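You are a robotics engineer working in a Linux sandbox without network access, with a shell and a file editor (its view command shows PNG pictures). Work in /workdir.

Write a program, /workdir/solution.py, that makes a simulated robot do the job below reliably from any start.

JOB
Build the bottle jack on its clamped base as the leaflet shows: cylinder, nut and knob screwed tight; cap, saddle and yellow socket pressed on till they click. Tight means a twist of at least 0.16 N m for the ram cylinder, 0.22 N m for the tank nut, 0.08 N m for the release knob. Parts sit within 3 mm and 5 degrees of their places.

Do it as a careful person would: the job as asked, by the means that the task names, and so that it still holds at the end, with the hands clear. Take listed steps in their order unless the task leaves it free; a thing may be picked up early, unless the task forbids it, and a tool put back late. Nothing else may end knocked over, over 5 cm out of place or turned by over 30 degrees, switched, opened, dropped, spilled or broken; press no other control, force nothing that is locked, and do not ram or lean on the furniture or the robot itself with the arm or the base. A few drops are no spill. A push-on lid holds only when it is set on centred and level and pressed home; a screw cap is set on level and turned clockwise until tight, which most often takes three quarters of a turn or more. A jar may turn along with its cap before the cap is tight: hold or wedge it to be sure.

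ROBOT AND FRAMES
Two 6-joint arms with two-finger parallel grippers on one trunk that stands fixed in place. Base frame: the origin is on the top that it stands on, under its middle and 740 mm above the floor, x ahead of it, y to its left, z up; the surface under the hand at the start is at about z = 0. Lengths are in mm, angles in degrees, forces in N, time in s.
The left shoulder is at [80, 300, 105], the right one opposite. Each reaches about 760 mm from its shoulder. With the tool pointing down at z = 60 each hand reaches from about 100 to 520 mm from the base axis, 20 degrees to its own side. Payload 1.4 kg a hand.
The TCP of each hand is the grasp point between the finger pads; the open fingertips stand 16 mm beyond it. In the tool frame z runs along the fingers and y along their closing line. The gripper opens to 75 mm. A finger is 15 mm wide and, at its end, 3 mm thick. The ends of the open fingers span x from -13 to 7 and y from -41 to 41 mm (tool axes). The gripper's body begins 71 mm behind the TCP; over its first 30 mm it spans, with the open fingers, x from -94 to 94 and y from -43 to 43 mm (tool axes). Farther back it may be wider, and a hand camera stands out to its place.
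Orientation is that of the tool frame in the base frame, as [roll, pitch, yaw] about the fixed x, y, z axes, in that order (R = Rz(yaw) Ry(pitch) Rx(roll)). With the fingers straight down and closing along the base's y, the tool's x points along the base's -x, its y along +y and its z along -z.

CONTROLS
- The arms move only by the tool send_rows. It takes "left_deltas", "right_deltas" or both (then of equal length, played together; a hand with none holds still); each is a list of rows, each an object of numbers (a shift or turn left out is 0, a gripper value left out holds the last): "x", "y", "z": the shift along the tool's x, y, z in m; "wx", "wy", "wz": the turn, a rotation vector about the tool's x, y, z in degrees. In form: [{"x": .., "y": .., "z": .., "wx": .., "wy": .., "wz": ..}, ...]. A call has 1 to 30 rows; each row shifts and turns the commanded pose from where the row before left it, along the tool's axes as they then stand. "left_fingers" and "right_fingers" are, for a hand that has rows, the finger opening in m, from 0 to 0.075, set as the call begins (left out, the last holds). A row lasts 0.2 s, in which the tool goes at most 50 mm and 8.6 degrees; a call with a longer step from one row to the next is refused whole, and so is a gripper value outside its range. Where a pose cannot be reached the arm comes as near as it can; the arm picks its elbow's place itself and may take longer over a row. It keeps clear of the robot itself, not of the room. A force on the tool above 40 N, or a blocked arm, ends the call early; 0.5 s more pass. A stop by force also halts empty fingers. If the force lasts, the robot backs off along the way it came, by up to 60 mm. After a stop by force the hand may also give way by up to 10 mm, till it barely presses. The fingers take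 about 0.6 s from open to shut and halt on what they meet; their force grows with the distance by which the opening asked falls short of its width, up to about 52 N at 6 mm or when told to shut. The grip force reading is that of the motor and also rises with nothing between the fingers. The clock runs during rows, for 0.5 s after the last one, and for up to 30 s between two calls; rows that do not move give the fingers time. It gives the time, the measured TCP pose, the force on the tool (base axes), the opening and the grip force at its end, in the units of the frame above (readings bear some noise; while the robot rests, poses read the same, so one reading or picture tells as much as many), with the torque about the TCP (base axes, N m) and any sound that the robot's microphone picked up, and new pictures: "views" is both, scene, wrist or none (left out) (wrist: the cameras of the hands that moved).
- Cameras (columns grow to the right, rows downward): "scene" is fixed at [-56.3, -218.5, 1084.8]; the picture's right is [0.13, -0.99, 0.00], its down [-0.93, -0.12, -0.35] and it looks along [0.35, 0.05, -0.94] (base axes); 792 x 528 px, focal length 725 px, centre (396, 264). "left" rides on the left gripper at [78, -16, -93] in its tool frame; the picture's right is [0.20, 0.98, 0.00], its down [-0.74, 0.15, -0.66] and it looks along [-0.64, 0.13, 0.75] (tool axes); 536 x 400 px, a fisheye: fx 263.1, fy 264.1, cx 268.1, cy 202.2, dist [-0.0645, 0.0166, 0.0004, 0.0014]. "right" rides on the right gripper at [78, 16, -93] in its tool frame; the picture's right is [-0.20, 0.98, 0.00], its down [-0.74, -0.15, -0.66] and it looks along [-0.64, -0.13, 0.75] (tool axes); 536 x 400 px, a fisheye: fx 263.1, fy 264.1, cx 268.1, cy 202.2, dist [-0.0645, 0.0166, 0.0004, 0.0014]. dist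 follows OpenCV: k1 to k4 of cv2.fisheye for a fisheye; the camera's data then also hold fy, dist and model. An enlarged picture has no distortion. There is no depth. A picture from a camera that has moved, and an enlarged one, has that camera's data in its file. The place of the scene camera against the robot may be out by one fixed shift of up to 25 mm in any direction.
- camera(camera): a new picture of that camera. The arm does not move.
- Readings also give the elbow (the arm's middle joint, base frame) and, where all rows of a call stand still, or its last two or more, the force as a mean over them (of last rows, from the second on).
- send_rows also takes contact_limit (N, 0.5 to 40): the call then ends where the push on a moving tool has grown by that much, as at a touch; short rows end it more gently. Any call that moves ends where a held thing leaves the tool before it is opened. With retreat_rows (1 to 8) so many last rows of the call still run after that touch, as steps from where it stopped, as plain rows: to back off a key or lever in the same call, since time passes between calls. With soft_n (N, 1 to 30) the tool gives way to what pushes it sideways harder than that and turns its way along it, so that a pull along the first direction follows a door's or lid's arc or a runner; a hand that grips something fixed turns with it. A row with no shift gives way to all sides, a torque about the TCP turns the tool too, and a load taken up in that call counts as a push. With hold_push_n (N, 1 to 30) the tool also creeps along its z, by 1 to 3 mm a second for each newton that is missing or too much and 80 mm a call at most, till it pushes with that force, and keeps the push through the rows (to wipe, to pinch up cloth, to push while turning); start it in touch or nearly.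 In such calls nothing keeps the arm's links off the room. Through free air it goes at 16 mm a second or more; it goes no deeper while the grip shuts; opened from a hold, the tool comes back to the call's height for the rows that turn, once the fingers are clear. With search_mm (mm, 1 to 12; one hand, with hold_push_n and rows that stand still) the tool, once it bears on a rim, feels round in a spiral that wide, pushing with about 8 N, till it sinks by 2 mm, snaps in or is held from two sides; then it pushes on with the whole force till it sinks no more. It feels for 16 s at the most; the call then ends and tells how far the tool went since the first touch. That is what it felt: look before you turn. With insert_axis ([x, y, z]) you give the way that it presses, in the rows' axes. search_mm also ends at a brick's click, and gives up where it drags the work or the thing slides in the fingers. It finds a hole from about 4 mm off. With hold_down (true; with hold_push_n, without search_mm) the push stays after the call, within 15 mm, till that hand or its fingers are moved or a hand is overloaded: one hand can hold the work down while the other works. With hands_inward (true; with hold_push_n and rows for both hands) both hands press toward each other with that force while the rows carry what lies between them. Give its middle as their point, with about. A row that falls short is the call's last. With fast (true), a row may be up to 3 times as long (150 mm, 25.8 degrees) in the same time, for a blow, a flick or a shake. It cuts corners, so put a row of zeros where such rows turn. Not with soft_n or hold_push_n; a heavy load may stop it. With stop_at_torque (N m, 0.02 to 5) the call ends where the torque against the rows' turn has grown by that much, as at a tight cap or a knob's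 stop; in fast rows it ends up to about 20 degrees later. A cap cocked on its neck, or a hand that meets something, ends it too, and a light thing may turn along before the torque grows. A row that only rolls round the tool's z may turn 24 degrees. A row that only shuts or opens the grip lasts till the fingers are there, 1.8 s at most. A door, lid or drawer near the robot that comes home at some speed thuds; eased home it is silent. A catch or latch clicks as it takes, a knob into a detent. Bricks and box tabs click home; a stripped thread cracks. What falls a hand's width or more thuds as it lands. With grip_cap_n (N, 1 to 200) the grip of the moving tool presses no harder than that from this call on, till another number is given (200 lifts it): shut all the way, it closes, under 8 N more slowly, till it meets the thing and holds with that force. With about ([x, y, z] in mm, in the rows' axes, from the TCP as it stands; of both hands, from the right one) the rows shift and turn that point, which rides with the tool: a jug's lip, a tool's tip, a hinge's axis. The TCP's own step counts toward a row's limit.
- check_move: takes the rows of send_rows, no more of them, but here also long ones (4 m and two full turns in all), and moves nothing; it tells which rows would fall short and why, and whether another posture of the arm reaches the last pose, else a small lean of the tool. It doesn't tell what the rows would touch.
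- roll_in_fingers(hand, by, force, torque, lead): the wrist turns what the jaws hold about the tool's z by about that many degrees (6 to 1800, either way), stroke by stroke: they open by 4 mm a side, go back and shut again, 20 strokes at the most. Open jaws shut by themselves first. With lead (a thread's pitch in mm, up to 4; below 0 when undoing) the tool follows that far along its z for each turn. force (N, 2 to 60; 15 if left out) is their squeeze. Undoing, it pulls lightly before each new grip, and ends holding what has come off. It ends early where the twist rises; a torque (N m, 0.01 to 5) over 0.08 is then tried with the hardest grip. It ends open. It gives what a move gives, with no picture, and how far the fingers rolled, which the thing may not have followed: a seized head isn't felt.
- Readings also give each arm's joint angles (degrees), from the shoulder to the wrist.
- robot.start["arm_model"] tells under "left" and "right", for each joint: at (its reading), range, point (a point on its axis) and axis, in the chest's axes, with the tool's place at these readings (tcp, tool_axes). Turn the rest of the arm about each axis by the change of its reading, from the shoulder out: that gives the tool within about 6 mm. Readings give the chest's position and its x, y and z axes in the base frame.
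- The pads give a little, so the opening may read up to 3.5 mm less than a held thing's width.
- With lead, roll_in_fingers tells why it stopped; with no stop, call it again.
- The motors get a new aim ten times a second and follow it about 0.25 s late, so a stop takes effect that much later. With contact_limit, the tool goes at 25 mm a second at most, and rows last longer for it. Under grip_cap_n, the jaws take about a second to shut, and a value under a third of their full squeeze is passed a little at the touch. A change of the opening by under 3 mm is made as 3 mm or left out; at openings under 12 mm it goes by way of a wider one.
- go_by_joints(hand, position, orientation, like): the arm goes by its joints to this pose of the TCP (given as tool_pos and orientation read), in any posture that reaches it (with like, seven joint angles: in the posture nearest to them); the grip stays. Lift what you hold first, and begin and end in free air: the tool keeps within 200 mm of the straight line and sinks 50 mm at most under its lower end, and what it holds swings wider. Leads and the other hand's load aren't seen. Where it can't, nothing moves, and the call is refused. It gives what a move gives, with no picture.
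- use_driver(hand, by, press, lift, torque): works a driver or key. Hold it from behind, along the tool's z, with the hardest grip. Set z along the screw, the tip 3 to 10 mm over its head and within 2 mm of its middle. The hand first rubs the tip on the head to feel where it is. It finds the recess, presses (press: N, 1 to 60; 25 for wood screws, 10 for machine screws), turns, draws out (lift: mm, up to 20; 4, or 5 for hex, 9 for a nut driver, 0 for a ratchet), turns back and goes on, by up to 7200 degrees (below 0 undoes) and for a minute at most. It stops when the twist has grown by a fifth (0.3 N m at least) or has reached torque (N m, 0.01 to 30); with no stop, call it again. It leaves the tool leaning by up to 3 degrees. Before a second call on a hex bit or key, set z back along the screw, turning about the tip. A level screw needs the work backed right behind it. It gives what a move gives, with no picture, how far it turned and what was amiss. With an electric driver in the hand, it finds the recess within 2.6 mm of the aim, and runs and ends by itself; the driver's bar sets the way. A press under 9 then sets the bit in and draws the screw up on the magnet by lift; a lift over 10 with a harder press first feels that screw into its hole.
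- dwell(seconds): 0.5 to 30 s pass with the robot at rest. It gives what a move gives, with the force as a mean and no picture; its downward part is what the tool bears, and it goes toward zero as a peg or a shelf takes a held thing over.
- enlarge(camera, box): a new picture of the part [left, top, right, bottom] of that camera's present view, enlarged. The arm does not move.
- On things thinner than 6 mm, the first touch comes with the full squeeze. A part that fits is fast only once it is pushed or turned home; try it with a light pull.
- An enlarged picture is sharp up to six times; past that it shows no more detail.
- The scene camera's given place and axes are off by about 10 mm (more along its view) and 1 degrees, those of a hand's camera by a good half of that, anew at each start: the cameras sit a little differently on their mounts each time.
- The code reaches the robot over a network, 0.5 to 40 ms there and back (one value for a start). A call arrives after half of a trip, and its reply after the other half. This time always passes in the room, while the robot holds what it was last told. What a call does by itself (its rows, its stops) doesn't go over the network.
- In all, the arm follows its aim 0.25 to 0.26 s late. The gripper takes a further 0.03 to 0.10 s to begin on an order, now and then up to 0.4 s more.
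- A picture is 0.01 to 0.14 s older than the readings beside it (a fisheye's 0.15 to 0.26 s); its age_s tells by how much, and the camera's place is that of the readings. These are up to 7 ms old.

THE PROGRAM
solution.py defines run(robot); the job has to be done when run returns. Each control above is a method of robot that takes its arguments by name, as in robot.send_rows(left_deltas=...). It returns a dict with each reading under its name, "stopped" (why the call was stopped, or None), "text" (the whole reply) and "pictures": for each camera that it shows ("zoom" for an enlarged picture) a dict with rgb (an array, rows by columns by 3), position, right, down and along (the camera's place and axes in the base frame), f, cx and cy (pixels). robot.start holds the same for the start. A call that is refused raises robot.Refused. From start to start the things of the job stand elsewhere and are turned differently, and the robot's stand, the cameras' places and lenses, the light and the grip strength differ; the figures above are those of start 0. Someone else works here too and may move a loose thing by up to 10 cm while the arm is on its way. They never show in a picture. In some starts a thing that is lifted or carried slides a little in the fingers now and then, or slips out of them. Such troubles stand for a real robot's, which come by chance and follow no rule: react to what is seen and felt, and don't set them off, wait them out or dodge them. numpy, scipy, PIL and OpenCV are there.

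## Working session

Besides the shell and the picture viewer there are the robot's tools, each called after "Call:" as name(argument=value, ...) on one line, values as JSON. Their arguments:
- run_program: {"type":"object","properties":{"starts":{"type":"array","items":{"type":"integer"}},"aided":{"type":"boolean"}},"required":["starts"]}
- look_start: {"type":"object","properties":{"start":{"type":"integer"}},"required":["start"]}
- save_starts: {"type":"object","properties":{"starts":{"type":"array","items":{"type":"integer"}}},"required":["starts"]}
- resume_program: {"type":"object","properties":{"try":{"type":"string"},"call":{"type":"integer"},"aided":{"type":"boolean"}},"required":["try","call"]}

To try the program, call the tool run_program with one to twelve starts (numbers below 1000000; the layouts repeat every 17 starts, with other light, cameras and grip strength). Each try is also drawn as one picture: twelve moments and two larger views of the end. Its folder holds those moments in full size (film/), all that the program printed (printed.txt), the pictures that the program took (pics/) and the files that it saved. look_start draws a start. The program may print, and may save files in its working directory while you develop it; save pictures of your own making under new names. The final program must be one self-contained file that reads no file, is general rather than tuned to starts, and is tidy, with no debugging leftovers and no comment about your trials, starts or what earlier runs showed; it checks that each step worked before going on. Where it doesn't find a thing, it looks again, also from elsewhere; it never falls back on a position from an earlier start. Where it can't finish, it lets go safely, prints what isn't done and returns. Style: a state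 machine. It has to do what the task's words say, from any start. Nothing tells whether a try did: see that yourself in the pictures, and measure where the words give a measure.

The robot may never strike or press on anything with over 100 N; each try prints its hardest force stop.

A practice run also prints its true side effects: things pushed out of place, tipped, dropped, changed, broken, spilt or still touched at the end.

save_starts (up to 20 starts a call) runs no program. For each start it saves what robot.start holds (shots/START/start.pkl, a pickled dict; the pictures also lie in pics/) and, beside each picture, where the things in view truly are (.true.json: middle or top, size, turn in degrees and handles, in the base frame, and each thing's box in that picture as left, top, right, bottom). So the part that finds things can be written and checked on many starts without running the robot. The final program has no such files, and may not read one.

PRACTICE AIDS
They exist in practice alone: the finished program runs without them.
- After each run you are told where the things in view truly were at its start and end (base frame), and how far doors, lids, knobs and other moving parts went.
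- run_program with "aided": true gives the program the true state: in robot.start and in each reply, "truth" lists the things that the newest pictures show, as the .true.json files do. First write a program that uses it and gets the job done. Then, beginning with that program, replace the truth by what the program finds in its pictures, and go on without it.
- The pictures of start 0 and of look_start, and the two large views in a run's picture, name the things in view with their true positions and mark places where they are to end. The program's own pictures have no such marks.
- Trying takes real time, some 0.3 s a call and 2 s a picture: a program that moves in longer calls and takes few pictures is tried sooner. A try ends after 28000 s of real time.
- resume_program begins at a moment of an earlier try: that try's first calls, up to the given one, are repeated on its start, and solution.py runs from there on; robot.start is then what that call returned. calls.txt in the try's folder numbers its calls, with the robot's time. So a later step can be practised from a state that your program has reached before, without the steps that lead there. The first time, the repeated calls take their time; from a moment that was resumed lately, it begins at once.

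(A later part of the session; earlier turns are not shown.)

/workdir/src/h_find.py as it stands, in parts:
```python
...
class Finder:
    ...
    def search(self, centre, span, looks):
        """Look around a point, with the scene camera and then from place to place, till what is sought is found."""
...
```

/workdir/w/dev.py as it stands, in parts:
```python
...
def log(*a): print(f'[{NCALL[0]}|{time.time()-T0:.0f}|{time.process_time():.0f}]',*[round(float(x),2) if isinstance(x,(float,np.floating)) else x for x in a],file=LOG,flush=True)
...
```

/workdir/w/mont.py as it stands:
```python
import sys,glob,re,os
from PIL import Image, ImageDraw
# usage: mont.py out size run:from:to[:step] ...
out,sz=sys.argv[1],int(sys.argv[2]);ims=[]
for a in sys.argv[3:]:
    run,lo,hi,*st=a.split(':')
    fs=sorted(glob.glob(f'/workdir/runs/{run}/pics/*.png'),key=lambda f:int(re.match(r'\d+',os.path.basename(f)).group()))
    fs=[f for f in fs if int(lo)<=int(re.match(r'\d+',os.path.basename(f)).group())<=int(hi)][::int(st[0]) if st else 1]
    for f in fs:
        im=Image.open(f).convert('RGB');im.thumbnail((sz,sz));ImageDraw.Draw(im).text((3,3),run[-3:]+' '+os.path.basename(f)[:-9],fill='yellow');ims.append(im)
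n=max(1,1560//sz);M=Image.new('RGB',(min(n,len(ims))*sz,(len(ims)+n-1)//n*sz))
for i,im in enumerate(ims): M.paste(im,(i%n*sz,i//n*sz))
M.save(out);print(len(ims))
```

```bash
cd /workdir; w/lg 048_start265 268 312 | cut -c1-190; python3 w/mont.py w/m1.png 195 048_start265:268:345
```

```text
268 sight left cap 0.69 0.35 0.62 [-0.86 -0.7 0.38 -0.01 0.02 -0.06] 0.88
269 > l 3 516.0 [279.1 120.8 -0.2] tilt [0.1 0.1] F [-1.6 1. 0.3] L [0.8 0.1 0.4] Tz 0.0 w 16.8 33.4
270 > l 6 517.8 [278.8 120.5 15.6] tilt [0.4 0.4] F [-2.9 2. -1.7] L [0.9 -0.5 5.6] Tz 0.01 w 16.8 33.1
271 held cap 0.64 0.31 0.62 [0.68 -0.06 0.04 -0.31 -0.16 0.02] 0.62
272 held cap 0.67 0.27 0.62 [1.37 -0.31 -0.19 -0.38 -0.39 0.03] 0.62
272 purchase 10.38 5
272 STATE carry cap
273 > l 30 524.8 [51.6 33. 72.1] tilt [0.1 0.3] F [0.7 0.3 1.1] L [1.1 0.7 -24.5] Tz -0.03 w 16.8 33.2
274 > l 5 526.4 [51.8 34.8 49.8] tilt [-0.1 -0.2] F [0.3 0.1 1.6] L [-0.4 1. -2.2] Tz 0.01 w 16.8 32.9
275 held cap 0.69 0.57 0.63 [0.2 0.04 -0.07 0.1 -0.07 0.01] 0.78
276 held cap 0.7 0.58 0.63 [0.3 0.04 -0.09 0.08 -0.12 0.01] 0.78
277 jack left 0.64 0.94 [-0.21 0.21 0.28 -0.03 -0.09 -0.04]
278 > l 4 528.1 [50.6 34.1 41.3] tilt [-0. -0.4] F [-0.1 -0.4 1.4] L [-0.1 1.1 -2.6] Tz 0.0 w 16.8 33.0
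279 > l 3 529.2 [50.1 33.4 35.8] tilt [0. -0.3] F [1. -0.9 1.5] L [0.5 1.1 -1.2] Tz 0.0 w 16.8 33.4
280 held cap 0.67 0.46 0.63 [-0.01 -0. -0.01 0.07 0.02 -0.] 0.68
281 jack left 0.63 0.88 [0.43 0.47 0.04 0.1 -0. -0.02]
282 > l 3 530.6 [49.6 33.8 34.9] tilt [0.2 -0.3] F [-0.5 -0.2 0.7] L [0.9 1. -1.8] Tz 0.01 w 16.8 33.5
283 > l 3 531.7 [49.5 35.2 33.7] tilt [0.1 -0.4] F [-1. -0.1 0.5] L [-0. 0.8 -1.8] Tz 0.02 w 16.8 32.9
284 > l 3 532.9 [49. 34.1 32.7] tilt [0.2 -0.2] F [1.8 -0.8 0.9] L [0.2 0.6 -0.9] Tz -0.03 w 16.8 33.5
285 > l 3 534.0 [49.1 34.1 32.7] tilt [0.2 -0.2] F [-0.2 -0.1 0.5] L [0.4 0.3 -0.9] Tz -0.02 w 16.8 32.6
286 > l 3 535.1 [49.3 34.2 31.4] tilt [0.1 -0.4] F [0.3 0.3 1.4] L [0.7 0.6 -0.8] Tz -0.03 w 16.8 33.4
287 > l 3 536.2 [49.7 34.6 30.7] tilt [0. -0.5] F [1.8 -0. 0.6] L [0.3 0.6 -1.4] Tz -0.02 w 16.8 32.7
288 > l 3 537.4 [49.9 35. 30.3] tilt [-0. -0.6] F [0.4 0. 0.8] L [-0.5 0.5 -2.3] Tz 0.0 w 16.8 33.2
289 > l 3 538.5 [50. 35.3 28.8] tilt [-0. -0.8] F [1.2 0.1 0.6] L [-1.4 1.1 -2.1] Tz 0.0 w 16.8 33.0
289 entered [0.29 1.06 4.55] [49.67 34.22 24.25]
290 > l 3 539.6 [50.1 35.3 26.6] tilt [-0. -0.8] F [0.7 0.1 0.6] L [-1.2 0.8 -1.9] Tz -0.08 w 16.8 33.3
291 > l 3 540.7 [50.3 35.9 25.4] tilt [-0.1 -0.9] F [0.4 0.5 1.7] L [-1.4 0.8 -2.7] Tz -0.04 w 16.8 33.0
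292 > l 3 541.9 [50.4 36.2 25.2] tilt [-0.1 -1.] F [-0.8 0.9 2.6] L [-1.4 0.8 -4.5] Tz -0.01 w 16.8 33.3
293 > l 3 543.0 [50.4 36.3 25.] tilt [-0.1 -1.] F [-0.7 0.5 5.6] L [-1.2 0.6 -6.3] Tz 0.0 w 16.8 33.1
294 held cap 0.7 0.29 0.58 [-0.57 0.02 0.18 -0.05 0.16 -0.01] 0.6
294 stalled [0.71 1.52 0.96] -0.0
294 STATE fasten cap
295 > l 6 544.8 [49.9 34.8 24.8] tilt [0. -0.4] F [0.4 0.1 5.7] L [-20. 6.6 -18.] Tz -0.02 w 16.8 33.1
296 > l 4 546.1 [50. 34.4 24.4] tilt [0.1 -0.3] F [1.8 -0.2 7.9] L [-26.5 8.8 -23.9] Tz -0.01 w 16.8 33.0
297 > l 4 547.5 [50.2 34.1 23.9] tilt [0.1 -0.] F [-0.7 -0. 9.2] L [-33.4 10.7 -29.2] Tz -0.05 w 16.8 33.1
298 > l 4 548.8 [49.8 33.2 23.] tilt [0.1 0.] F [0.7 -0.6 11.1] L [-39.6 12.6 -34.1] Tz 0.02 w 16.8 33.2
299 > l 4 550.1 [49.7 32.5 22.6] tilt [0.1 0.3] F [0.3 -0.6 13.8] L [-46.2 14.8 -39.5] Tz -0.02 w 16.8 33.0
300 > l 4 551.5 [49.3 31.8 21.9] tilt [0.2 0.5] F [-0.7 0.2 14.9] L [-52.6 17.7 -43.9] Tz 0.01 w 16.8 33.0
301 > l 4 552.8 [48.9 31.6 21.6] tilt [0.2 0.3] F [0.1 -0.1 17.7] L [-59.7 19.9 -48.8] Tz -0.03 w 16.8 32.8
302 > l 4 554.1 [49.2 30.3 20.7] tilt [0.2 0.5] F [-0.2 0.8 20.4] L [-66. 22.1 -52.3] Tz -0.06 w 16.8 32.8
303 > l 4 555.4 [48.7 28.2 16.5] tilt [0.3 1.] F [0.3 0.8 21.7] L [-71.7 24. -52.9] Tz -0.02 w 16.8 32.9
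304 > l 4 556.8 [48.9 27.6 15.4] tilt [0.3 1.2] F [-2.8 1.2 26.1] L [-79.6 26. -59.3] Tz -0.04 w 16.8 33.5
305 > l 4 558.1 [48.4 27.5 15.2] tilt [0.4 1.3] F [-2.4 0.7 28.4] L [-86.8 29.6 -63.4] Tz -0.05 w 16.8 33.0
306 > l 4 559.4 [48.6 27.1 14.9] tilt [0.5 1.6] F [-3.5 1.9 30.] L [-94.4 31.5 -66.3] Tz -0.12 w 16.8 33.5
307 > l 4 560.7 [48.5 26.8 14.7] tilt [0.4 1.3] F [-0.2 0.5 31.7] L [-101.7 34. -69.2] Tz -0.04 w 16.8 32.9
308 > l 4 562.1 [48.6 26. 14.3] tilt [0.3 1.3] F [-2.8 0.1 33.4] L [-109.1 35.3 -71.4] Tz 0.06 w 16.8 33.0
309 > l 25 567.6 [49.6 34.9 24.3] tilt [-0.3 -1.] F [-2.6 0.7 2.8] L [-8. 0.7 -9.5] Tz 0.04 w 16.8 33.5
309 SETBACK fasten the cap does not click
309 STATE recover cap
310 > r 0 seconds=1 569.1 [713.9 -202.4 331.3] tilt [32.6 23.8] F [0.3 0.1 -0.1] L [-1.2 -0.3 0.5] Tz -0.03 w 74.9 0.1
311 > l 5 570.7 [49.4 35.2 24.7] tilt [-0.3 -1.2] F [1.4 -0.9 0.7] L [0.1 -0.1 -0.1] Tz 0.0 w 16.8 33.3
312 > l 6 572.4 [49. 33.7 40.9] tilt [-0.1 -0.8] F [-1.2 0.4 -1.8] L [1.1 -0.7 3.] Tz 0.01 w 16.8 33.2
16
```

View /workdir/w/m1.png

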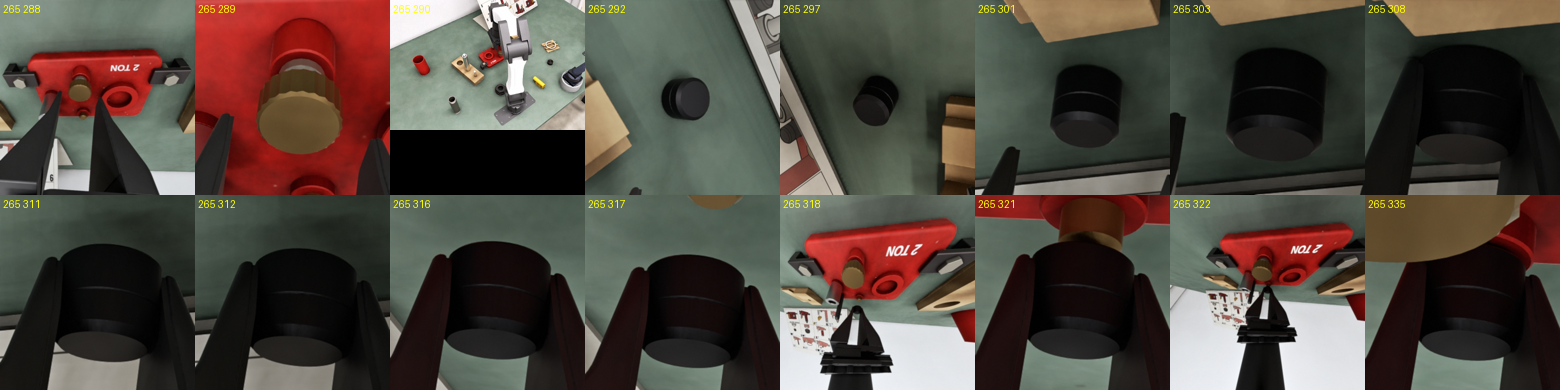

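```bash
cd /workdir; cat > w/tq.py <<'E'
import glob,re,sys,collections
for f in sorted(glob.glob(f'/workdir/runs/{sys.argv[1]}_*/log.txt')):
    cur=st=None;T=collections.defaultdict(list);S=collections.Counter();F=0
    for l in open(f):
        if 'STATE' in l: st,cur=l.split()[-2:]
        if ' stroke ' in l: T[cur].append(float(l.split()[4]))
        m=re.search(r'heard: (.*)',l)
        if m: S[cur+':'+m.group(1).strip()[:12]]+=1
        m=re.search(r' F \[([^\]]*)\]',l)
        if m: F=max(F,sum(float(x)**2 for x in m.group(1).split())**.5)
    print(f.split('/')[-2][9:],*['%s %.2f(free %.2f)'%(k,v[-1],sorted(v)[len(v)//2]) for k,v in T.items()],'Fmax %.0f'%F,*S)
E
python3 w/tq.py 048
```

```text
265 knob 0.22(free 0.05) cylinder 0.44(free 0.06) nut 0.45(free 0.10) Fmax 34 cap:snap saddle:snap socket:snap
266 knob 0.26(free 0.06) cylinder 0.45(free 0.07) nut 0.45(free 0.08) Fmax 15 cap:snap saddle:snap socket:snap
267 knob 0.27(free 0.06) cylinder 0.41(free 0.06) nut 0.53(free 0.09) Fmax 16 cap:snap saddle:snap socket:snap
268 knob 0.36(free 0.06) cylinder 0.50(free 0.05) nut 0.51(free 0.11) Fmax 17 cap:snap saddle:snap socket:snap
269 knob 0.25(free 0.05) cylinder 0.45(free 0.05) nut 0.46(free 0.09) Fmax 15 cap:snap saddle:snap socket:snap
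270 knob 0.32(free 0.08) cylinder 0.46(free 0.09) nut 0.42(free 0.08) Fmax 15 cap:snap saddle:snap socket:snap
271 knob 0.19(free 0.04) cylinder 0.27(free 0.07) nut 0.59(free 0.07) Fmax 15 cap:snap saddle:snap socket:snap
272 knob 0.26(free 0.04) cylinder 0.28(free 0.08) nut 0.47(free 0.07) Fmax 16 cap:snap saddle:snap socket:snap
273 knob 0.25(free 0.05) cylinder 0.53(free 0.06) nut 0.36(free 0.08) Fmax 16 cap:snap saddle:snap socket:snap
274 knob 0.28(free 0.05) cylinder 0.63(free 0.08) nut 0.50(free 0.05) Fmax 16 cap:snap saddle:snap socket:snap
275 knob 0.17(free 0.06) cylinder 0.38(free 0.08) nut 0.45(free 0.08) Fmax 14 cap:snap saddle:snap socket:snap
276 knob 0.32(free 0.05) cylinder 0.45(free 0.05) nut 0.44(free 0.07) Fmax 16 cap:snap saddle:snap socket:snap
```

Call:
run_program(starts=[277,278,279,280,281,282,283,284,285,286,287,288])

```text
start 277: the program ran to its end; ended at 1488 s after 926 calls; force stops 0; side effects: none; picture: runs/049_start277/film.png
truly, at the start (base frame, mm): tank seal middle [364.0, -352.0, 14.0], turned -59.0 degrees; jack ram middle [353.0, 250.0, 77.0], turned -119.0 degrees; oil tank middle [297.0, 393.0, 50.0], turned -1.0 degrees; pump plunger middle [303.0, 278.0, 36.0], turned -119.0 degrees; overload valve cap middle [443.0, -42.0, 8.0], turned -165.0 degrees; release knob middle [520.0, -167.0, 17.0], turned -141.0 degrees; ram cylinder middle [332.0, -125.0, 56.0], turned 90.0 degrees; tank nut middle [248.0, 67.0, 12.0], turned 152.0 degrees; jack saddle middle [266.0, -14.0, 8.0], turned 71.0 degrees; handle socket middle [157.0, -188.0, 16.0], turned 109.0 degrees; tube rack middle [359.0, 246.0, 13.0], turned -119.0 degrees; seal rest middle [364.0, -352.0, 6.0], turned -59.0 degrees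; valve stand middle [430.0, -200.0, 11.0], turned -90.0 degrees; leaflet middle [661.0, -202.0, 133.0], turned -92.0 degrees
truly, at the end (base frame, mm): tank seal middle [375.0, 36.0, 20.0], turned 105.0 degrees; jack ram middle [374.0, 36.0, 89.0], turned -155.0 degrees; oil tank middle [374.0, 36.0, 72.0], turned -75.0 degrees; pump plunger middle [372.0, -56.0, 54.0], turned -165.0 degrees; overload valve cap middle [408.0, -14.0, 32.0], turned -74.0 degrees; release knob middle [334.0, -14.0, 39.0], turned -155.0 degrees; tank nut middle [374.0, 36.0, 133.0], turned -171.0 degrees; jack saddle middle [374.0, 36.0, 160.0], turned 86.0 degrees; handle socket middle [379.0, -56.0, 90.0], turned -90.0 degrees; seal rest middle [364.0, -352.0, 6.0], turned -59.0 degrees; tube rack middle [359.0, 246.0, 13.0], turned -119.0 degrees
The jack is built.

start 278: the program ran to its end; ended at 1629 s after 996 calls; force stops 0; side effects: none; picture: runs/049_start278/film.png
truly, at the start (base frame, mm): tank seal middle [278.0, -222.0, 14.0], turned -68.0 degrees; jack ram middle [283.0, 209.0, 77.0], turned -90.0 degrees; oil tank middle [481.0, 207.0, 50.0], turned 62.0 degrees; pump plunger middle [225.0, 209.0, 36.0], turned -90.0 degrees; overload valve cap middle [326.0, -237.0, 11.0], turned 71.0 degrees; release knob middle [272.0, -57.0, 17.0], turned 75.0 degrees; ram cylinder middle [310.0, 372.0, 56.0], turned 106.0 degrees; tank nut middle [535.0, 337.0, 12.0], turned 135.0 degrees; jack saddle middle [512.0, 99.0, 8.0], turned 45.0 degrees; handle socket middle [174.0, 4.0, 16.0], turned -172.0 degrees; tube rack middle [290.0, 209.0, 13.0], turned -90.0 degrees; seal rest middle [278.0, -222.0, 6.0], turned -68.0 degrees; valve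 stand middle [430.0, -150.0, 11.0], turned -90.0 degrees; leaflet middle [599.0, -186.0, 133.0], turned -95.0 degrees
truly, at the end (base frame, mm): tank seal middle [374.0, 86.0, 20.0], turned 14.0 degrees; jack ram middle [374.0, 86.0, 89.0], turned -105.0 degrees; oil tank middle [375.0, 86.0, 72.0], turned 46.0 degrees; overload valve cap middle [408.0, 36.0, 32.0], turned 158.0 degrees; release knob middle [334.0, 36.0, 39.0], turned 75.0 degrees; ram cylinder middle [374.0, 86.0, 74.0], turned 75.0 degrees; tank nut middle [374.0, 86.0, 133.0], turned 131.0 degrees; jack saddle middle [374.0, 86.0, 160.0], turned 45.0 degrees; handle socket middle [378.0, -6.0, 90.0], turned -90.0 degrees; seal rest middle [278.0, -222.0, 6.0], turned -68.0 degrees; tube rack middle [291.0, 211.0, 13.0], turned -91.0 degrees
take: the plunger has slid to the fingertips
The jack is built.

start 279: the program ran to its end; ended at 1544 s after 929 calls; force stops 0; side effects: none; picture: runs/049_start279/film.png
truly, at the start (base frame, mm): tank seal middle [248.0, -266.0, 14.0], turned -71.0 degrees; jack ram middle [398.0, 215.0, 77.0], turned -106.0 degrees; oil tank middle [264.0, 346.0, 50.0], turned -97.0 degrees; pump plunger middle [342.0, 231.0, 36.0], turned -106.0 degrees; overload valve cap middle [138.0, -107.0, 8.0], turned 178.0 degrees; release knob middle [140.0, -55.0, 17.0], turned 75.0 degrees; ram cylinder middle [445.0, 31.0, 56.0], turned -154.0 degrees; tank nut middle [210.0, 183.0, 12.0], turned -89.0 degrees; jack saddle middle [305.0, -145.0, 8.0], turned -178.0 degrees; handle socket middle [20.0, -138.0, 16.0], turned -17.0 degrees; tube rack middle [405.0, 213.0, 13.0], turned -106.0 degrees; leaflet middle [534.0, -219.0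, 133.0], turned -91.0 degrees; valve stand middle [380.0, -150.0, 11.0], turned -90.0 degrees; seal rest middle [248.0, -266.0, 6.0], turned -71.0 degrees
truly, at the end (base frame, mm): jack ram middle [324.0, 86.0, 89.0], turned -135.0 degrees; oil tank middle [324.0, 86.0, 72.0], turned 157.0 degrees; pump plunger middle [322.0, -6.0, 54.0], turned -135.0 degrees; overload valve cap middle [358.0, 36.0, 32.0], turned -138.0 degrees; ram cylinder middle [324.0, 86.0, 74.0], turned -138.0 degrees; tank nut middle [324.0, 86.0, 133.0], turned 11.0 degrees; jack saddle middle [324.0, 86.0, 160.0], turned -148.0 degrees; handle socket middle [330.0, -6.0, 90.0], turned -90.0 degrees; seal rest middle [248.0, -266.0, 6.0], turned -71.0 degrees
The jack is built.

start 280: the program ran to its end; ended at 1594 s after 975 calls; force stops 0; side effects: none; picture: runs/049_start280/film.png
truly, at the start (base frame, mm): tank seal middle [243.0, -230.0, 14.0], turned -126.0 degrees; jack ram middle [406.0, 132.0, 77.0], turned -94.0 degrees; oil tank middle [333.0, 353.0, 50.0], turned -5.0 degrees; pump plunger middle [348.0, 135.0, 36.0], turned -94.0 degrees; overload valve cap middle [421.0, -114.0, 8.0], turned -178.0 degrees; release knob middle [245.0, 41.0, 9.0], turned -109.0 degrees; ram cylinder middle [440.0, 304.0, 56.0], turned 49.0 degrees; tank nut middle [153.0, 125.0, 12.0], turned 98.0 degrees; jack saddle middle [166.0, -38.0, 8.0], turned -58.0 degrees; handle socket middle [145.0, -100.0, 16.0], turned 67.0 degrees; valve stand middle [380.0, -200.0, 11.0], turned -90.0 degrees; leaflet middle [575.0, -297.0, 133.0], turned -94.0 degrees; tube rack middle [413.0, 131.0, 13.0], turned -94.0 degrees; seal rest middle [243.0, -230.0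, 6.0], turned -126.0 degrees
truly, at the end (base frame, mm): tank seal middle [324.0, 35.0, 20.0], turned -75.0 degrees; jack ram middle [324.0, 36.0, 89.0], turned -136.0 degrees; oil tank middle [324.0, 36.0, 72.0], turned -66.0 degrees; pump plunger middle [322.0, -56.0, 54.0], turned -105.0 degrees; overload valve cap middle [358.0, -14.0, 32.0], turned -164.0 degrees; release knob middle [284.0, -14.0, 39.0], turned 120.0 degrees; ram cylinder middle [324.0, 36.0, 74.0], turned 17.0 degrees; tank nut middle [324.0, 36.0, 133.0], turned -171.0 degrees; jack saddle middle [324.0, 36.0, 160.0], turned -28.0 degrees; handle socket middle [330.0, -56.0, 90.0], turned -90.0 degrees; seal rest middle [243.0, -230.0, 6.0], turned -126.0 degrees
carry: stopped in row 5 (left hand): the held thing left the tool; the commanded pose is now the measured one
take: a pose is out of reach
take: stopped in row 4 (right hand): the held thing left the tool; the commanded pose is now the measured one
take: the socket is not where it was
The jack is built.

start 281: the program ran to its end; ended at 1403 s after 883 calls; force stops 0; side effects: none; picture: runs/049_start281/film.png
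truly, at the start (base frame, mm): tank seal middle [161.0, -93.0, 14.0], turned -105.0 degrees; jack ram middle [372.0, 432.0, 77.0], turned -105.0 degrees; oil tank middle [368.0, 593.0, 50.0], turned 179.0 degrees; pump plunger middle [316.0, 447.0, 36.0], turned -105.0 degrees; overload valve cap middle [324.0, -54.0, 8.0], turned 33.0 degrees; release knob middle [164.0, 88.0, 17.0], turned 28.0 degrees; ram cylinder middle [535.0, 213.0, 56.0], turned -154.0 degrees; tank nut middle [526.0, 304.0, 12.0], turned 122.0 degrees; jack saddle middle [337.0, 44.0, 8.0], turned 3.0 degrees; handle socket middle [325.0, -228.0, 16.0], turned -116.0 degrees; leaflet middle [592.0, -185.0, 133.0], turned -94.0 degrees; tube rack middle [379.0, 430.0, 13.0], turned -105.0 degrees; valve stand middle [430.0, 0.0, 11.0], turned -90.0 degrees; seal rest middle [161.0, -93.0, 6.0], turned -105.0 degrees
truly, at the end (base frame, mm): jack ram middle [374.0, 236.0, 89.0], turned -135.0 degrees; oil tank middle [375.0, 236.0, 72.0], turned 118.0 degrees; pump plunger middle [372.0, 144.0, 54.0], turned -165.0 degrees; overload valve cap middle [408.0, 186.0, 32.0], turned 167.0 degrees; ram cylinder middle [374.0, 236.0, 74.0], turned -125.0 degrees; tank nut middle [374.0, 236.0, 133.0], turned 160.0 degrees; jack saddle middle [374.0, 236.0, 160.0], turned 31.0 degrees; handle socket middle [380.0, 144.0, 90.0], turned -90.0 degrees; tube rack middle [379.0, 430.0, 13.0], turned -105.0 degrees
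The jack is built.

start 282: the program ran to its end; ended at 1666 s after 960 calls; force stops 0; side effects: none; picture: runs/049_start282/film.png
truly, at the start (base frame, mm): tank seal middle [238.0, -100.0, 14.0], turned -102.0 degrees; jack ram middle [359.0, 374.0, 77.0], turned -79.0 degrees; oil tank middle [508.0, 558.0, 50.0], turned -13.0 degrees; pump plunger middle [302.0, 363.0, 36.0], turned -79.0 degrees; overload valve cap middle [495.0, -42.0, 8.0], turned -68.0 degrees; release knob middle [271.0, 171.0, 17.0], turned -144.0 degrees; ram cylinder middle [207.0, 524.0, 56.0], turned 140.0 degrees; tank nut middle [173.0, 301.0, 12.0], turned -80.0 degrees; jack saddle middle [150.0, -11.0, 8.0], turned -149.0 degrees; handle socket middle [90.0, 128.0, 16.0], turned 96.0 degrees; tube rack middle [366.0, 375.0, 13.0], turned -79.0 degrees; seal rest middle [238.0, -100.0, 6.0], turned -102.0 degrees; valve stand middle [430.0, 0.0, 11.0], turned -90.0 degrees; leaflet middle [640.0, -80.0, 133.0], turned -85.0 degrees
truly, at the end (base frame, mm): tank seal middle [374.0, 236.0, 20.0], turned -14.0 degrees; jack ram middle [374.0, 236.0, 89.0], turned -105.0 degrees; oil tank middle [375.0, 236.0, 72.0], turned -57.0 degrees; pump plunger middle [372.0, 144.0, 54.0], turned -120.0 degrees; overload valve cap middle [408.0, 186.0, 32.0], turned -52.0 degrees; release knob middle [334.0, 186.0, 39.0], turned -128.0 degrees; ram cylinder middle [374.0, 236.0, 74.0], turned 96.0 degrees; handle socket middle [379.0, 144.0, 90.0], turned -90.0 degrees; tube rack middle [366.0, 375.0, 13.0], turned -79.0 degrees
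The jack is built.

start 283: the program ran to its end; ended at 1701 s after 1052 calls; force stops 0; side effects: none; picture: runs/049_start283/film.png
truly, at the start (base frame, mm): tank seal middle [305.0, -400.0, 14.0], turned -97.0 degrees; jack ram middle [397.0, 150.0, 77.0], turned -96.0 degrees; oil tank middle [164.0, 151.0, 50.0], turned -14.0 degrees; pump plunger middle [339.0, 156.0, 36.0], turned -96.0 degrees; overload valve cap middle [272.0, -52.0, 8.0], turned 97.0 degrees; release knob middle [338.0, -286.0, 17.0], turned 34.0 degrees; ram cylinder middle [210.0, -63.0, 56.0], turned -19.0 degrees; tank nut middle [212.0, 64.0, 12.0], turned -157.0 degrees; jack saddle middle [331.0, -218.0, 8.0], turned 114.0 degrees; handle socket middle [485.0, 13.0, 16.0], turned -52.0 degrees; valve stand middle [430.0, -250.0, 11.0], turned -90.0 degrees; tube rack middle [404.0, 149.0, 13.0], turned -96.0 degrees; seal rest middle [305.0, -400.0, 6.0], turned -97.0 degrees; leaflet middle [608.0, -281.0, 133.0], turned -97.0 degrees
truly, at the end (base frame, mm): jack ram middle [374.0, -14.0, 89.0], turned -115.0 degrees; oil tank middle [374.0, -13.0, 72.0], turned -44.0 degrees; pump plunger middle [372.0, -106.0, 54.0], turned -120.0 degrees; overload valve cap middle [408.0, -64.0, 32.0], turned 142.0 degrees; release knob middle [334.0, -64.0, 39.0], turned 80.0 degrees; handle socket middle [380.0, -106.0, 90.0], turned -90.0 degrees; seal rest middle [305.0, -400.0, 6.0], turned -97.0 degrees
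take: stopped in row 5 (right hand): the held thing left the tool; the commanded pose is now the measured one
The jack is built.

start 284: the program ran to its end; ended at 1535 s after 954 calls; force stops 0; side effects: none; picture: runs/049_start284/film.png
truly, at the start (base frame, mm): tank seal middle [277.0, -324.0, 14.0], turned -86.0 degrees; jack ram middle [282.0, 139.0, 77.0], turned -73.0 degrees; oil tank middle [184.0, -58.0, 50.0], turned -169.0 degrees; pump plunger middle [226.0, 122.0, 36.0], turned -73.0 degrees; overload valve cap middle [440.0, -374.0, 8.0], turned 158.0 degrees; release knob middle [406.0, -420.0, 17.0], turned -67.0 degrees; ram cylinder middle [403.0, 20.0, 56.0], turned -36.0 degrees; tank nut middle [509.0, 217.0, 12.0], turned 94.0 degrees; jack saddle middle [247.0, -237.0, 8.0], turned -118.0 degrees; handle socket middle [477.0, -69.0, 16.0], turned -112.0 degrees; valve stand middle [380.0, -300.0, 11.0], turned -90.0 degrees; seal rest middle [277.0, -324.0, 6.0], turned -86.0 degrees; tube rack middle [288.0, 142.0, 13.0], turned -73.0 degrees; leaflet middle [593.0, -401.0, 133.0], turned -86.0 degrees
truly, at the end (base frame, mm): tank seal middle [324.0, -65.0, 20.0], turned -15.0 degrees; jack ram middle [324.0, -64.0, 89.0], turned -90.0 degrees; oil tank middle [325.0, -64.0, 72.0], turned -153.0 degrees; overload valve cap middle [358.0, -114.0, 32.0], turned -96.0 degrees; release knob middle [284.0, -114.0, 39.0], turned -6.0 degrees; ram cylinder middle [324.0, -64.0, 74.0], turned -5.0 degrees; tank nut middle [324.0, -64.0, 133.0], turned 41.0 degrees; jack saddle middle [324.0, -64.0, 160.0], turned -132.0 degrees; handle socket middle [329.0, -156.0, 90.0], turned -90.0 degrees; seal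 rest middle [277.0, -324.0, 6.0], turned -86.0 degrees; valve stand middle [380.0, -300.0, 11.0], turned -90.0 degrees
The jack is built.

start 285: the program ran to its end; ended at 1506 s after 967 calls; force stops 0; side effects: none; picture: runs/049_start285/film.png
truly, at the start (base frame, mm): tank seal middle [227.0, -352.0, 14.0], turned -60.0 degrees; jack ram middle [304.0, 145.0, 77.0], turned -85.0 degrees; oil tank middle [91.0, 55.0, 50.0], turned 160.0 degrees; pump plunger middle [246.0, 140.0, 36.0], turned -85.0 degrees; overload valve cap middle [213.0, 1.0, 8.0], turned 83.0 degrees; release knob middle [234.0, -215.0, 17.0], turned 53.0 degrees; ram cylinder middle [294.0, 333.0, 56.0], turned 96.0 degrees; tank nut middle [565.0, 202.0, 12.0], turned -168.0 degrees; jack saddle middle [428.0, 16.0, 8.0], turned 66.0 degrees; handle socket middle [248.0, -470.0, 16.0], turned 71.0 degrees; valve stand middle [380.0, -250.0, 11.0], turned -90.0 degrees; leaflet middle [592.0, -312.0, 133.0], turned -94.0 degrees; tube rack middle [311.0, 146.0, 13.0], turned -85.0 degrees; seal rest middle [227.0, -352.0, 6.0], turned -60.0 degrees
truly, at the end (base frame, mm): tank seal middle [323.0, -14.0, 20.0], turned 45.0 degrees; jack ram middle [324.0, -14.0, 89.0], turned -110.0 degrees; oil tank middle [324.0, -15.0, 72.0], turned -169.0 degrees; pump plunger middle [322.0, -106.0, 54.0], turned -120.0 degrees; overload valve cap middle [358.0, -64.0, 32.0], turned 84.0 degrees; release knob middle [284.0, -64.0, 39.0], turned 55.0 degrees; ram cylinder middle [324.0, -14.0, 74.0], turned 70.0 degrees; tank nut middle [324.0, -14.0, 133.0], turned 174.0 degrees; jack saddle middle [324.0, -14.0, 160.0], turned 52.0 degrees; handle socket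 middle [330.0, -106.0, 90.0], turned -90.0 degrees; seal rest middle [227.0, -352.0, 6.0], turned -60.0 degrees
The jack is built.

start 286: the program ran to its end; ended at 1606 s after 998 calls; force stops 0; side effects: none; picture: runs/049_start286/film.png
truly, at the start (base frame, mm): tank seal middle [325.0, -295.0, 14.0], turned -103.0 degrees; jack ram middle [350.0, 281.0, 77.0], turned -111.0 degrees; oil tank middle [378.0, 454.0, 50.0], turned -98.0 degrees; pump plunger middle [296.0, 302.0, 36.0], turned -111.0 degrees; overload valve cap middle [130.0, -206.0, 8.0], turned 63.0 degrees; release knob middle [228.0, -187.0, 17.0], turned 80.0 degrees; ram cylinder middle [430.0, 51.0, 56.0], turned 111.0 degrees; tank nut middle [194.0, 117.0, 12.0], turned 155.0 degrees; jack saddle middle [401.0, -239.0, 8.0], turned 0.0 degrees; handle socket middle [433.0, -39.0, 16.0], turned 176.0 degrees; tube rack middle [357.0, 278.0, 13.0], turned -111.0 degrees; seal rest middle [325.0, -295.0, 6.0], turned -103.0 degrees; valve stand middle [380.0, -150.0, 11.0], turned -90.0 degrees; leaflet middle [614.0, -211.0, 133.0], turned -89.0 degrees
truly, at the end (base frame, mm): tank seal middle [324.0, 87.0, 20.0], turned -16.0 degrees; jack ram middle [324.0, 86.0, 89.0], turned -151.0 degrees; oil tank middle [325.0, 86.0, 72.0], turned -160.0 degrees; pump plunger middle [322.0, -6.0, 54.0], turned -151.0 degrees; overload valve cap middle [358.0, 36.0, 32.0], turned 166.0 degrees; release knob middle [284.0, 36.0, 39.0], turned 63.0 degrees; ram cylinder middle [324.0, 86.0, 74.0], turned 125.0 degrees; tank nut middle [324.0, 86.0, 133.0], turned 160.0 degrees; jack saddle middle [324.0, 86.0, 160.0], turned 44.0 degrees; handle socket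 middle [329.0, -6.0, 90.0], turned -90.0 degrees; seal rest middle [325.0, -295.0, 6.0], turned -103.0 degrees; tube rack middle [356.0, 278.0, 13.0], turned -111.0 degrees
The jack is built.

start 287: the program ran to its end; ended at 1567 s after 974 calls; force stops 0; side effects: none; picture: runs/049_start287/film.png
truly, at the start (base frame, mm): tank seal middle [330.0, -296.0, 14.0], turned -102.0 degrees; jack ram middle [425.0, 219.0, 77.0], turned -76.0 degrees; oil tank middle [413.0, 422.0, 50.0], turned -31.0 degrees; pump plunger middle [368.0, 205.0, 36.0], turned -76.0 degrees; overload valve cap middle [361.0, -106.0, 8.0], turned -43.0 degrees; release knob middle [450.0, -106.0, 17.0], turned 6.0 degrees; ram cylinder middle [482.0, -50.0, 56.0], turned -94.0 degrees; tank nut middle [158.0, 332.0, 12.0], turned 29.0 degrees; jack saddle middle [170.0, -154.0, 8.0], turned -97.0 degrees; handle socket middle [245.0, 91.0, 16.0], turned 172.0 degrees; tube rack middle [432.0, 220.0, 13.0], turned -76.0 degrees; seal rest middle [330.0, -296.0, 6.0], turned -102.0 degrees; valve stand middle [430.0, -200.0, 11.0], turned -90.0 degrees; leaflet middle [616.0, -364.0, 133.0], turned -89.0 degrees
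truly, at the end (base frame, mm): tank seal middle [374.0, 36.0, 20.0], turned -180.0 degrees; jack ram middle [374.0, 36.0, 89.0], turned -105.0 degrees; oil tank middle [375.0, 35.0, 72.0], turned -90.0 degrees; pump plunger middle [372.0, -56.0, 54.0], turned -105.0 degrees; overload valve cap middle [408.0, -14.0, 32.0], turned 77.0 degrees; release knob middle [334.0, -14.0, 39.0], turned 141.0 degrees; ram cylinder middle [374.0, 36.0, 74.0], turned -32.0 degrees; tank nut middle [374.0, 36.0, 133.0], turned -127.0 degrees; jack saddle middle [374.0, 36.0, 160.0], turned -51.0 degrees; handle socket middle [380.0, -55.0, 90.0], turned -90.0 degrees; seal rest middle [330.0, -296.0, 6.0], turned -102.0 degrees
The jack is built.

start 288: the program ran to its end; ended at 1430 s after 891 calls; force stops 0; side effects: none; picture: runs/049_start288/film.png
truly, at the start (base frame, mm): tank seal middle [336.0, -587.0, 14.0], turned -104.0 degrees; jack ram middle [464.0, -117.0, 77.0], turned -68.0 degrees; oil tank middle [132.0, -1.0, 50.0], turned -28.0 degrees; pump plunger middle [411.0, -139.0, 36.0], turned -68.0 degrees; overload valve cap middle [227.0, -358.0, 8.0], turned 155.0 degrees; release knob middle [477.0, -268.0, 17.0], turned -67.0 degrees; ram cylinder middle [174.0, -209.0, 56.0], turned 60.0 degrees; tank nut middle [230.0, -288.0, 12.0], turned 93.0 degrees; jack saddle middle [258.0, -482.0, 8.0], turned -162.0 degrees; handle socket middle [557.0, -295.0, 16.0], turned 52.0 degrees; tube rack middle [471.0, -114.0, 13.0], turned -68.0 degrees; valve stand middle [430.0, -500.0, 11.0], turned -90.0 degrees; seal rest middle [336.0, -587.0, 6.0], turned -104.0 degrees; leaflet middle [588.0, -573.0, 133.0], turned -93.0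 degrees
truly, at the end (base frame, mm): tank seal middle [374.0, -264.0, 20.0], turned 0.0 degrees; jack ram middle [374.0, -264.0, 89.0], turned -90.0 degrees; oil tank middle [375.0, -264.0, 72.0], turned -105.0 degrees; pump plunger middle [372.0, -356.0, 54.0], turned -105.0 degrees; overload valve cap middle [408.0, -314.0, 32.0], turned -86.0 degrees; release knob middle [334.0, -314.0, 39.0], turned -53.0 degrees; tank nut middle [374.0, -264.0, 133.0], turned 57.0 degrees; jack saddle middle [374.0, -264.0, 160.0], turned -118.0 degrees; handle socket middle [378.0, -356.0, 90.0], turned -90.0 degrees; seal rest middle [336.0, -587.0, 6.0], turned -104.0 degrees; valve stand middle [430.0, -500.0, 11.0], turned -90.0 degrees
The jack is built.
```

```bash
cd /workdir; grep -l BUG runs/049_*/log.txt; grep -n "def twist" -A14 src/g_arm.py; python3 - <<'E'
import glob,re,collections,numpy as np
R=collections.defaultdict(list)
for f in sorted(glob.glob('runs/03[2-8]_*/log.txt')+glob.glob('runs/04[1689]_*/log.txt')):
    cur=None;T=collections.defaultdict(list)
    for l in open(f):
        if 'STATE' in l: cur=l.split()[-1]
        if ' stroke ' in l: T[cur].append(float(l.split()[4]))
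    for k,v in T.items():
        if len(v)>3: R[k].append((np.mean(v[:-1]),v[-1],f.split('/')[1],len(v)))
for k,v in R.items():
    fr=np.array([x[0] for x in v]);fi=np.array([x[1] for x in v])
    print(k,len(v),'free',np.percentile(fr,[0,50,90,100]).round(2),'final',np.percentile(fi,[0,5,50,100]).round(2))
    print('  worst',[(x[2][-3:],round(x[0],2),x[1],x[3]) for x in sorted(v,key=lambda x:x[1]-x[0])[:6]])
E
```

```text
251:    def twist(self, readings=1):
252-        """The torque with which the tool turns clockwise, seen from above."""
253-        values = [self.value("wrist_torque")[2]]
254-        values += [self.cell.call("dwell", seconds=0.5)[self.hand + "_wrist_torque"][2] for _ in range(readings - 1)]
255-        return float(np.mean(values))
256-
257-    def jaws(self, opening, squeeze=200):
258-        """Move the fingers and give their opening. A part that rights itself in the grip may stop the call."""
259-        try:
260-            self.send(rest=3, fingers=opening, grip_cap_n=squeeze)
261-        except Setback:
262-            self.send(rest=3, fingers=opening, grip_cap_n=squeeze)
263-        return self.value("gripper_width")
264-
265-    def grips(self, name):
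knob 97 free [0.03 0.05 0.07 0.08] final [0.13 0.18 0.29 0.41]
  worst [('195', np.float64(0.05), 0.13, 19), ('288', np.float64(0.06), 0.16, 19), ('180', np.float64(0.07), 0.17, 19), ('215', np.float64(0.05), 0.16, 19), ('275', np.float64(0.05), 0.17, 19), ('182', np.float64(0.06), 0.18, 37)]
cylinder 96 free [0.04 0.08 0.09 0.11] final [0.23 0.28 0.51 0.73]
  worst [('168', np.float64(0.08), 0.23, 10), ('180', np.float64(0.08), 0.26, 10), ('195', np.float64(0.08), 0.26, 10), ('271', np.float64(0.09), 0.27, 10), ('272', np.float64(0.09), 0.28, 10), ('143', np.float64(0.07), 0.27, 10)]
nut 95 free [0.04 0.08 0.09 0.11] final [0.33 0.39 0.46 0.64]
  worst [('287', np.float64(0.08), 0.33, 10), ('172', np.float64(0.05), 0.33, 10), ('273', np.float64(0.08), 0.36, 19), ('176', np.float64(0.1), 0.38, 19), ('225', np.float64(0.06), 0.37, 10), ('181', np.float64(0.09), 0.4, 19)]
```

```bash
cd /workdir; grep -n -E "STATE|SETBACK" runs/049_start280/log.txt | grep -B4 -A8 SETBACK | cut -c1-150 | awk -F'] ' '{printf "%s] %s; ", $1,$2}' | cut -c1-3000; echo; grep -n "out of reach" -B12 src/g_arm.py
```

```text
565:[459|835|45] STATE locate ram; 572:[464|846|48] STATE plan ram; 574:[464|847|49] STATE take ram; 598:[480|867|50] STATE carry ram; 600:[481|869|50] SETBACK carry stopped in row 5 (left hand): the held thing left the tool; the commanded pose is now the measured one; 601:[481|869|50] STATE recover ram; 604:[483|870|50] STATE locate ram; 605:[484|871|50] STATE seek ram; 609:[486|873|51] STATE locate ram; 615:[491|883|53] STATE plan ram; 617:[491|884|54] STATE take ram; 633:[506|905|54] SETBACK take a pose is out of reach; 634:[506|905|54] STATE recover ram; 636:[507|907|54] STATE put_aside ram; 658:[522|925|55] STATE review ram; 659:[522|925|55] STATE locate ram; 667:[528|942|59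] STATE plan ram; 669:[528|944|60] STATE take ram; 686:[544|965|61] SETBACK take stopped in row 4 (right hand): the held thing left the tool; the commanded pose is now the measured one; 687:[544|965|61] STATE recover ram; 690:[546|967|61] STATE locate ram; 691:[547|968|61] STATE seek ram; 701:[555|983|64] STATE locate ram; 709:[561|1000|68] STATE plan ram; 711:[561|1000|69] STATE take ram; 741:[583|1032|70] STATE carry ram; 787:[616|1073|71] STATE fasten ram; --] ; 1150:[910|1567|101] STATE next_part plunger; 1152:[910|1567|101] STATE locate socket; 1160:[916|1582|104] STATE plan socket; 1162:[916|1584|106] STATE take socket; 1167:[920|1598|106] SETBACK take the socket is not where it was; 1168:[920|1598|106] STATE recover socket; 1170:[921|1599|106] STATE locate socket; 1179:[928|1619|109] STATE plan socket; 1181:[928|1619|110] STATE take socket; 1199:[944|1647|110] STATE carry socket; 1221:[963|1677|112] STATE fasten socket; 1231:[972|1692|112] STATE check socket; 1235:[974|1693|112] STATE next_part socket; 

171-        spheres = spheres[spheres[:, 3] > 3]
172-        return np.vstack([link_spheres(self.hand, self.q)[0], np.c_[apply(self.tool(), spheres[:, :3]), spheres[:, 3] + 8]])
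173-
174-    # -- moves ---------------------------------------------------------------
175-
176-    def send(self, aims=(), rest=2, fingers=None, back_out=True, **options):
177-        """Lead the arm's aim through these poses; where the robot is in its own way, go back a little the way it came."""
178-        if fingers is not None:
179-            options[self.hand + "_fingers"] = float(np.clip(fingers, 0, 75)) / 1000
180-        aims = [self.aim, *aims]
181-        margins = joint_margin(joints_for(self.hand, np.array(aims)))
182-        if margins.min() < min(-2, margins[0] - 0.5):
183:            raise Setback("a pose is out of reach")
184-        aims[1:] = [T for A, B in zip(aims, aims[1:]) for T in glide(A, B, 48, 8.4)]
185-        rows, self.aim = rows_along(aims) + [{}] * rest, aims[-1]
186-        for k in range(0, len(rows), 30):
187-            reply = self.cell.call("send_rows", **{self.hand + "_deltas": rows[k:k + 30]}, **options)
188:            stopped = reply["stopped"] or "".join(re.findall(r"out of reach.*", reply["text"]))
--
192-                    self.berth = min(self.berth + 10, 50)
193-                    reached = np.argmin([norm(twist_between(self.aim, T)) for T in aims])
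194-                    self.send(aims[max(reached - 1, 0)::-1][:6], back_out=False)
195-                raise Setback(stopped)
196-
197-    def reading_for(self, T):
198-        return self.cell.rig.reading_for(self.hand, T, self.play, self.load)
199-
200-    def aim_for(self, T, press=0.0):
201-        """The aim that keeps the tool at a true pose while it bears its load and presses down with this force."""
202-        q = joints_for(self.hand, self.reading_for(T))
203-        if not np.isfinite(q).all():
204:            raise Setback("a pose is out of reach")
```

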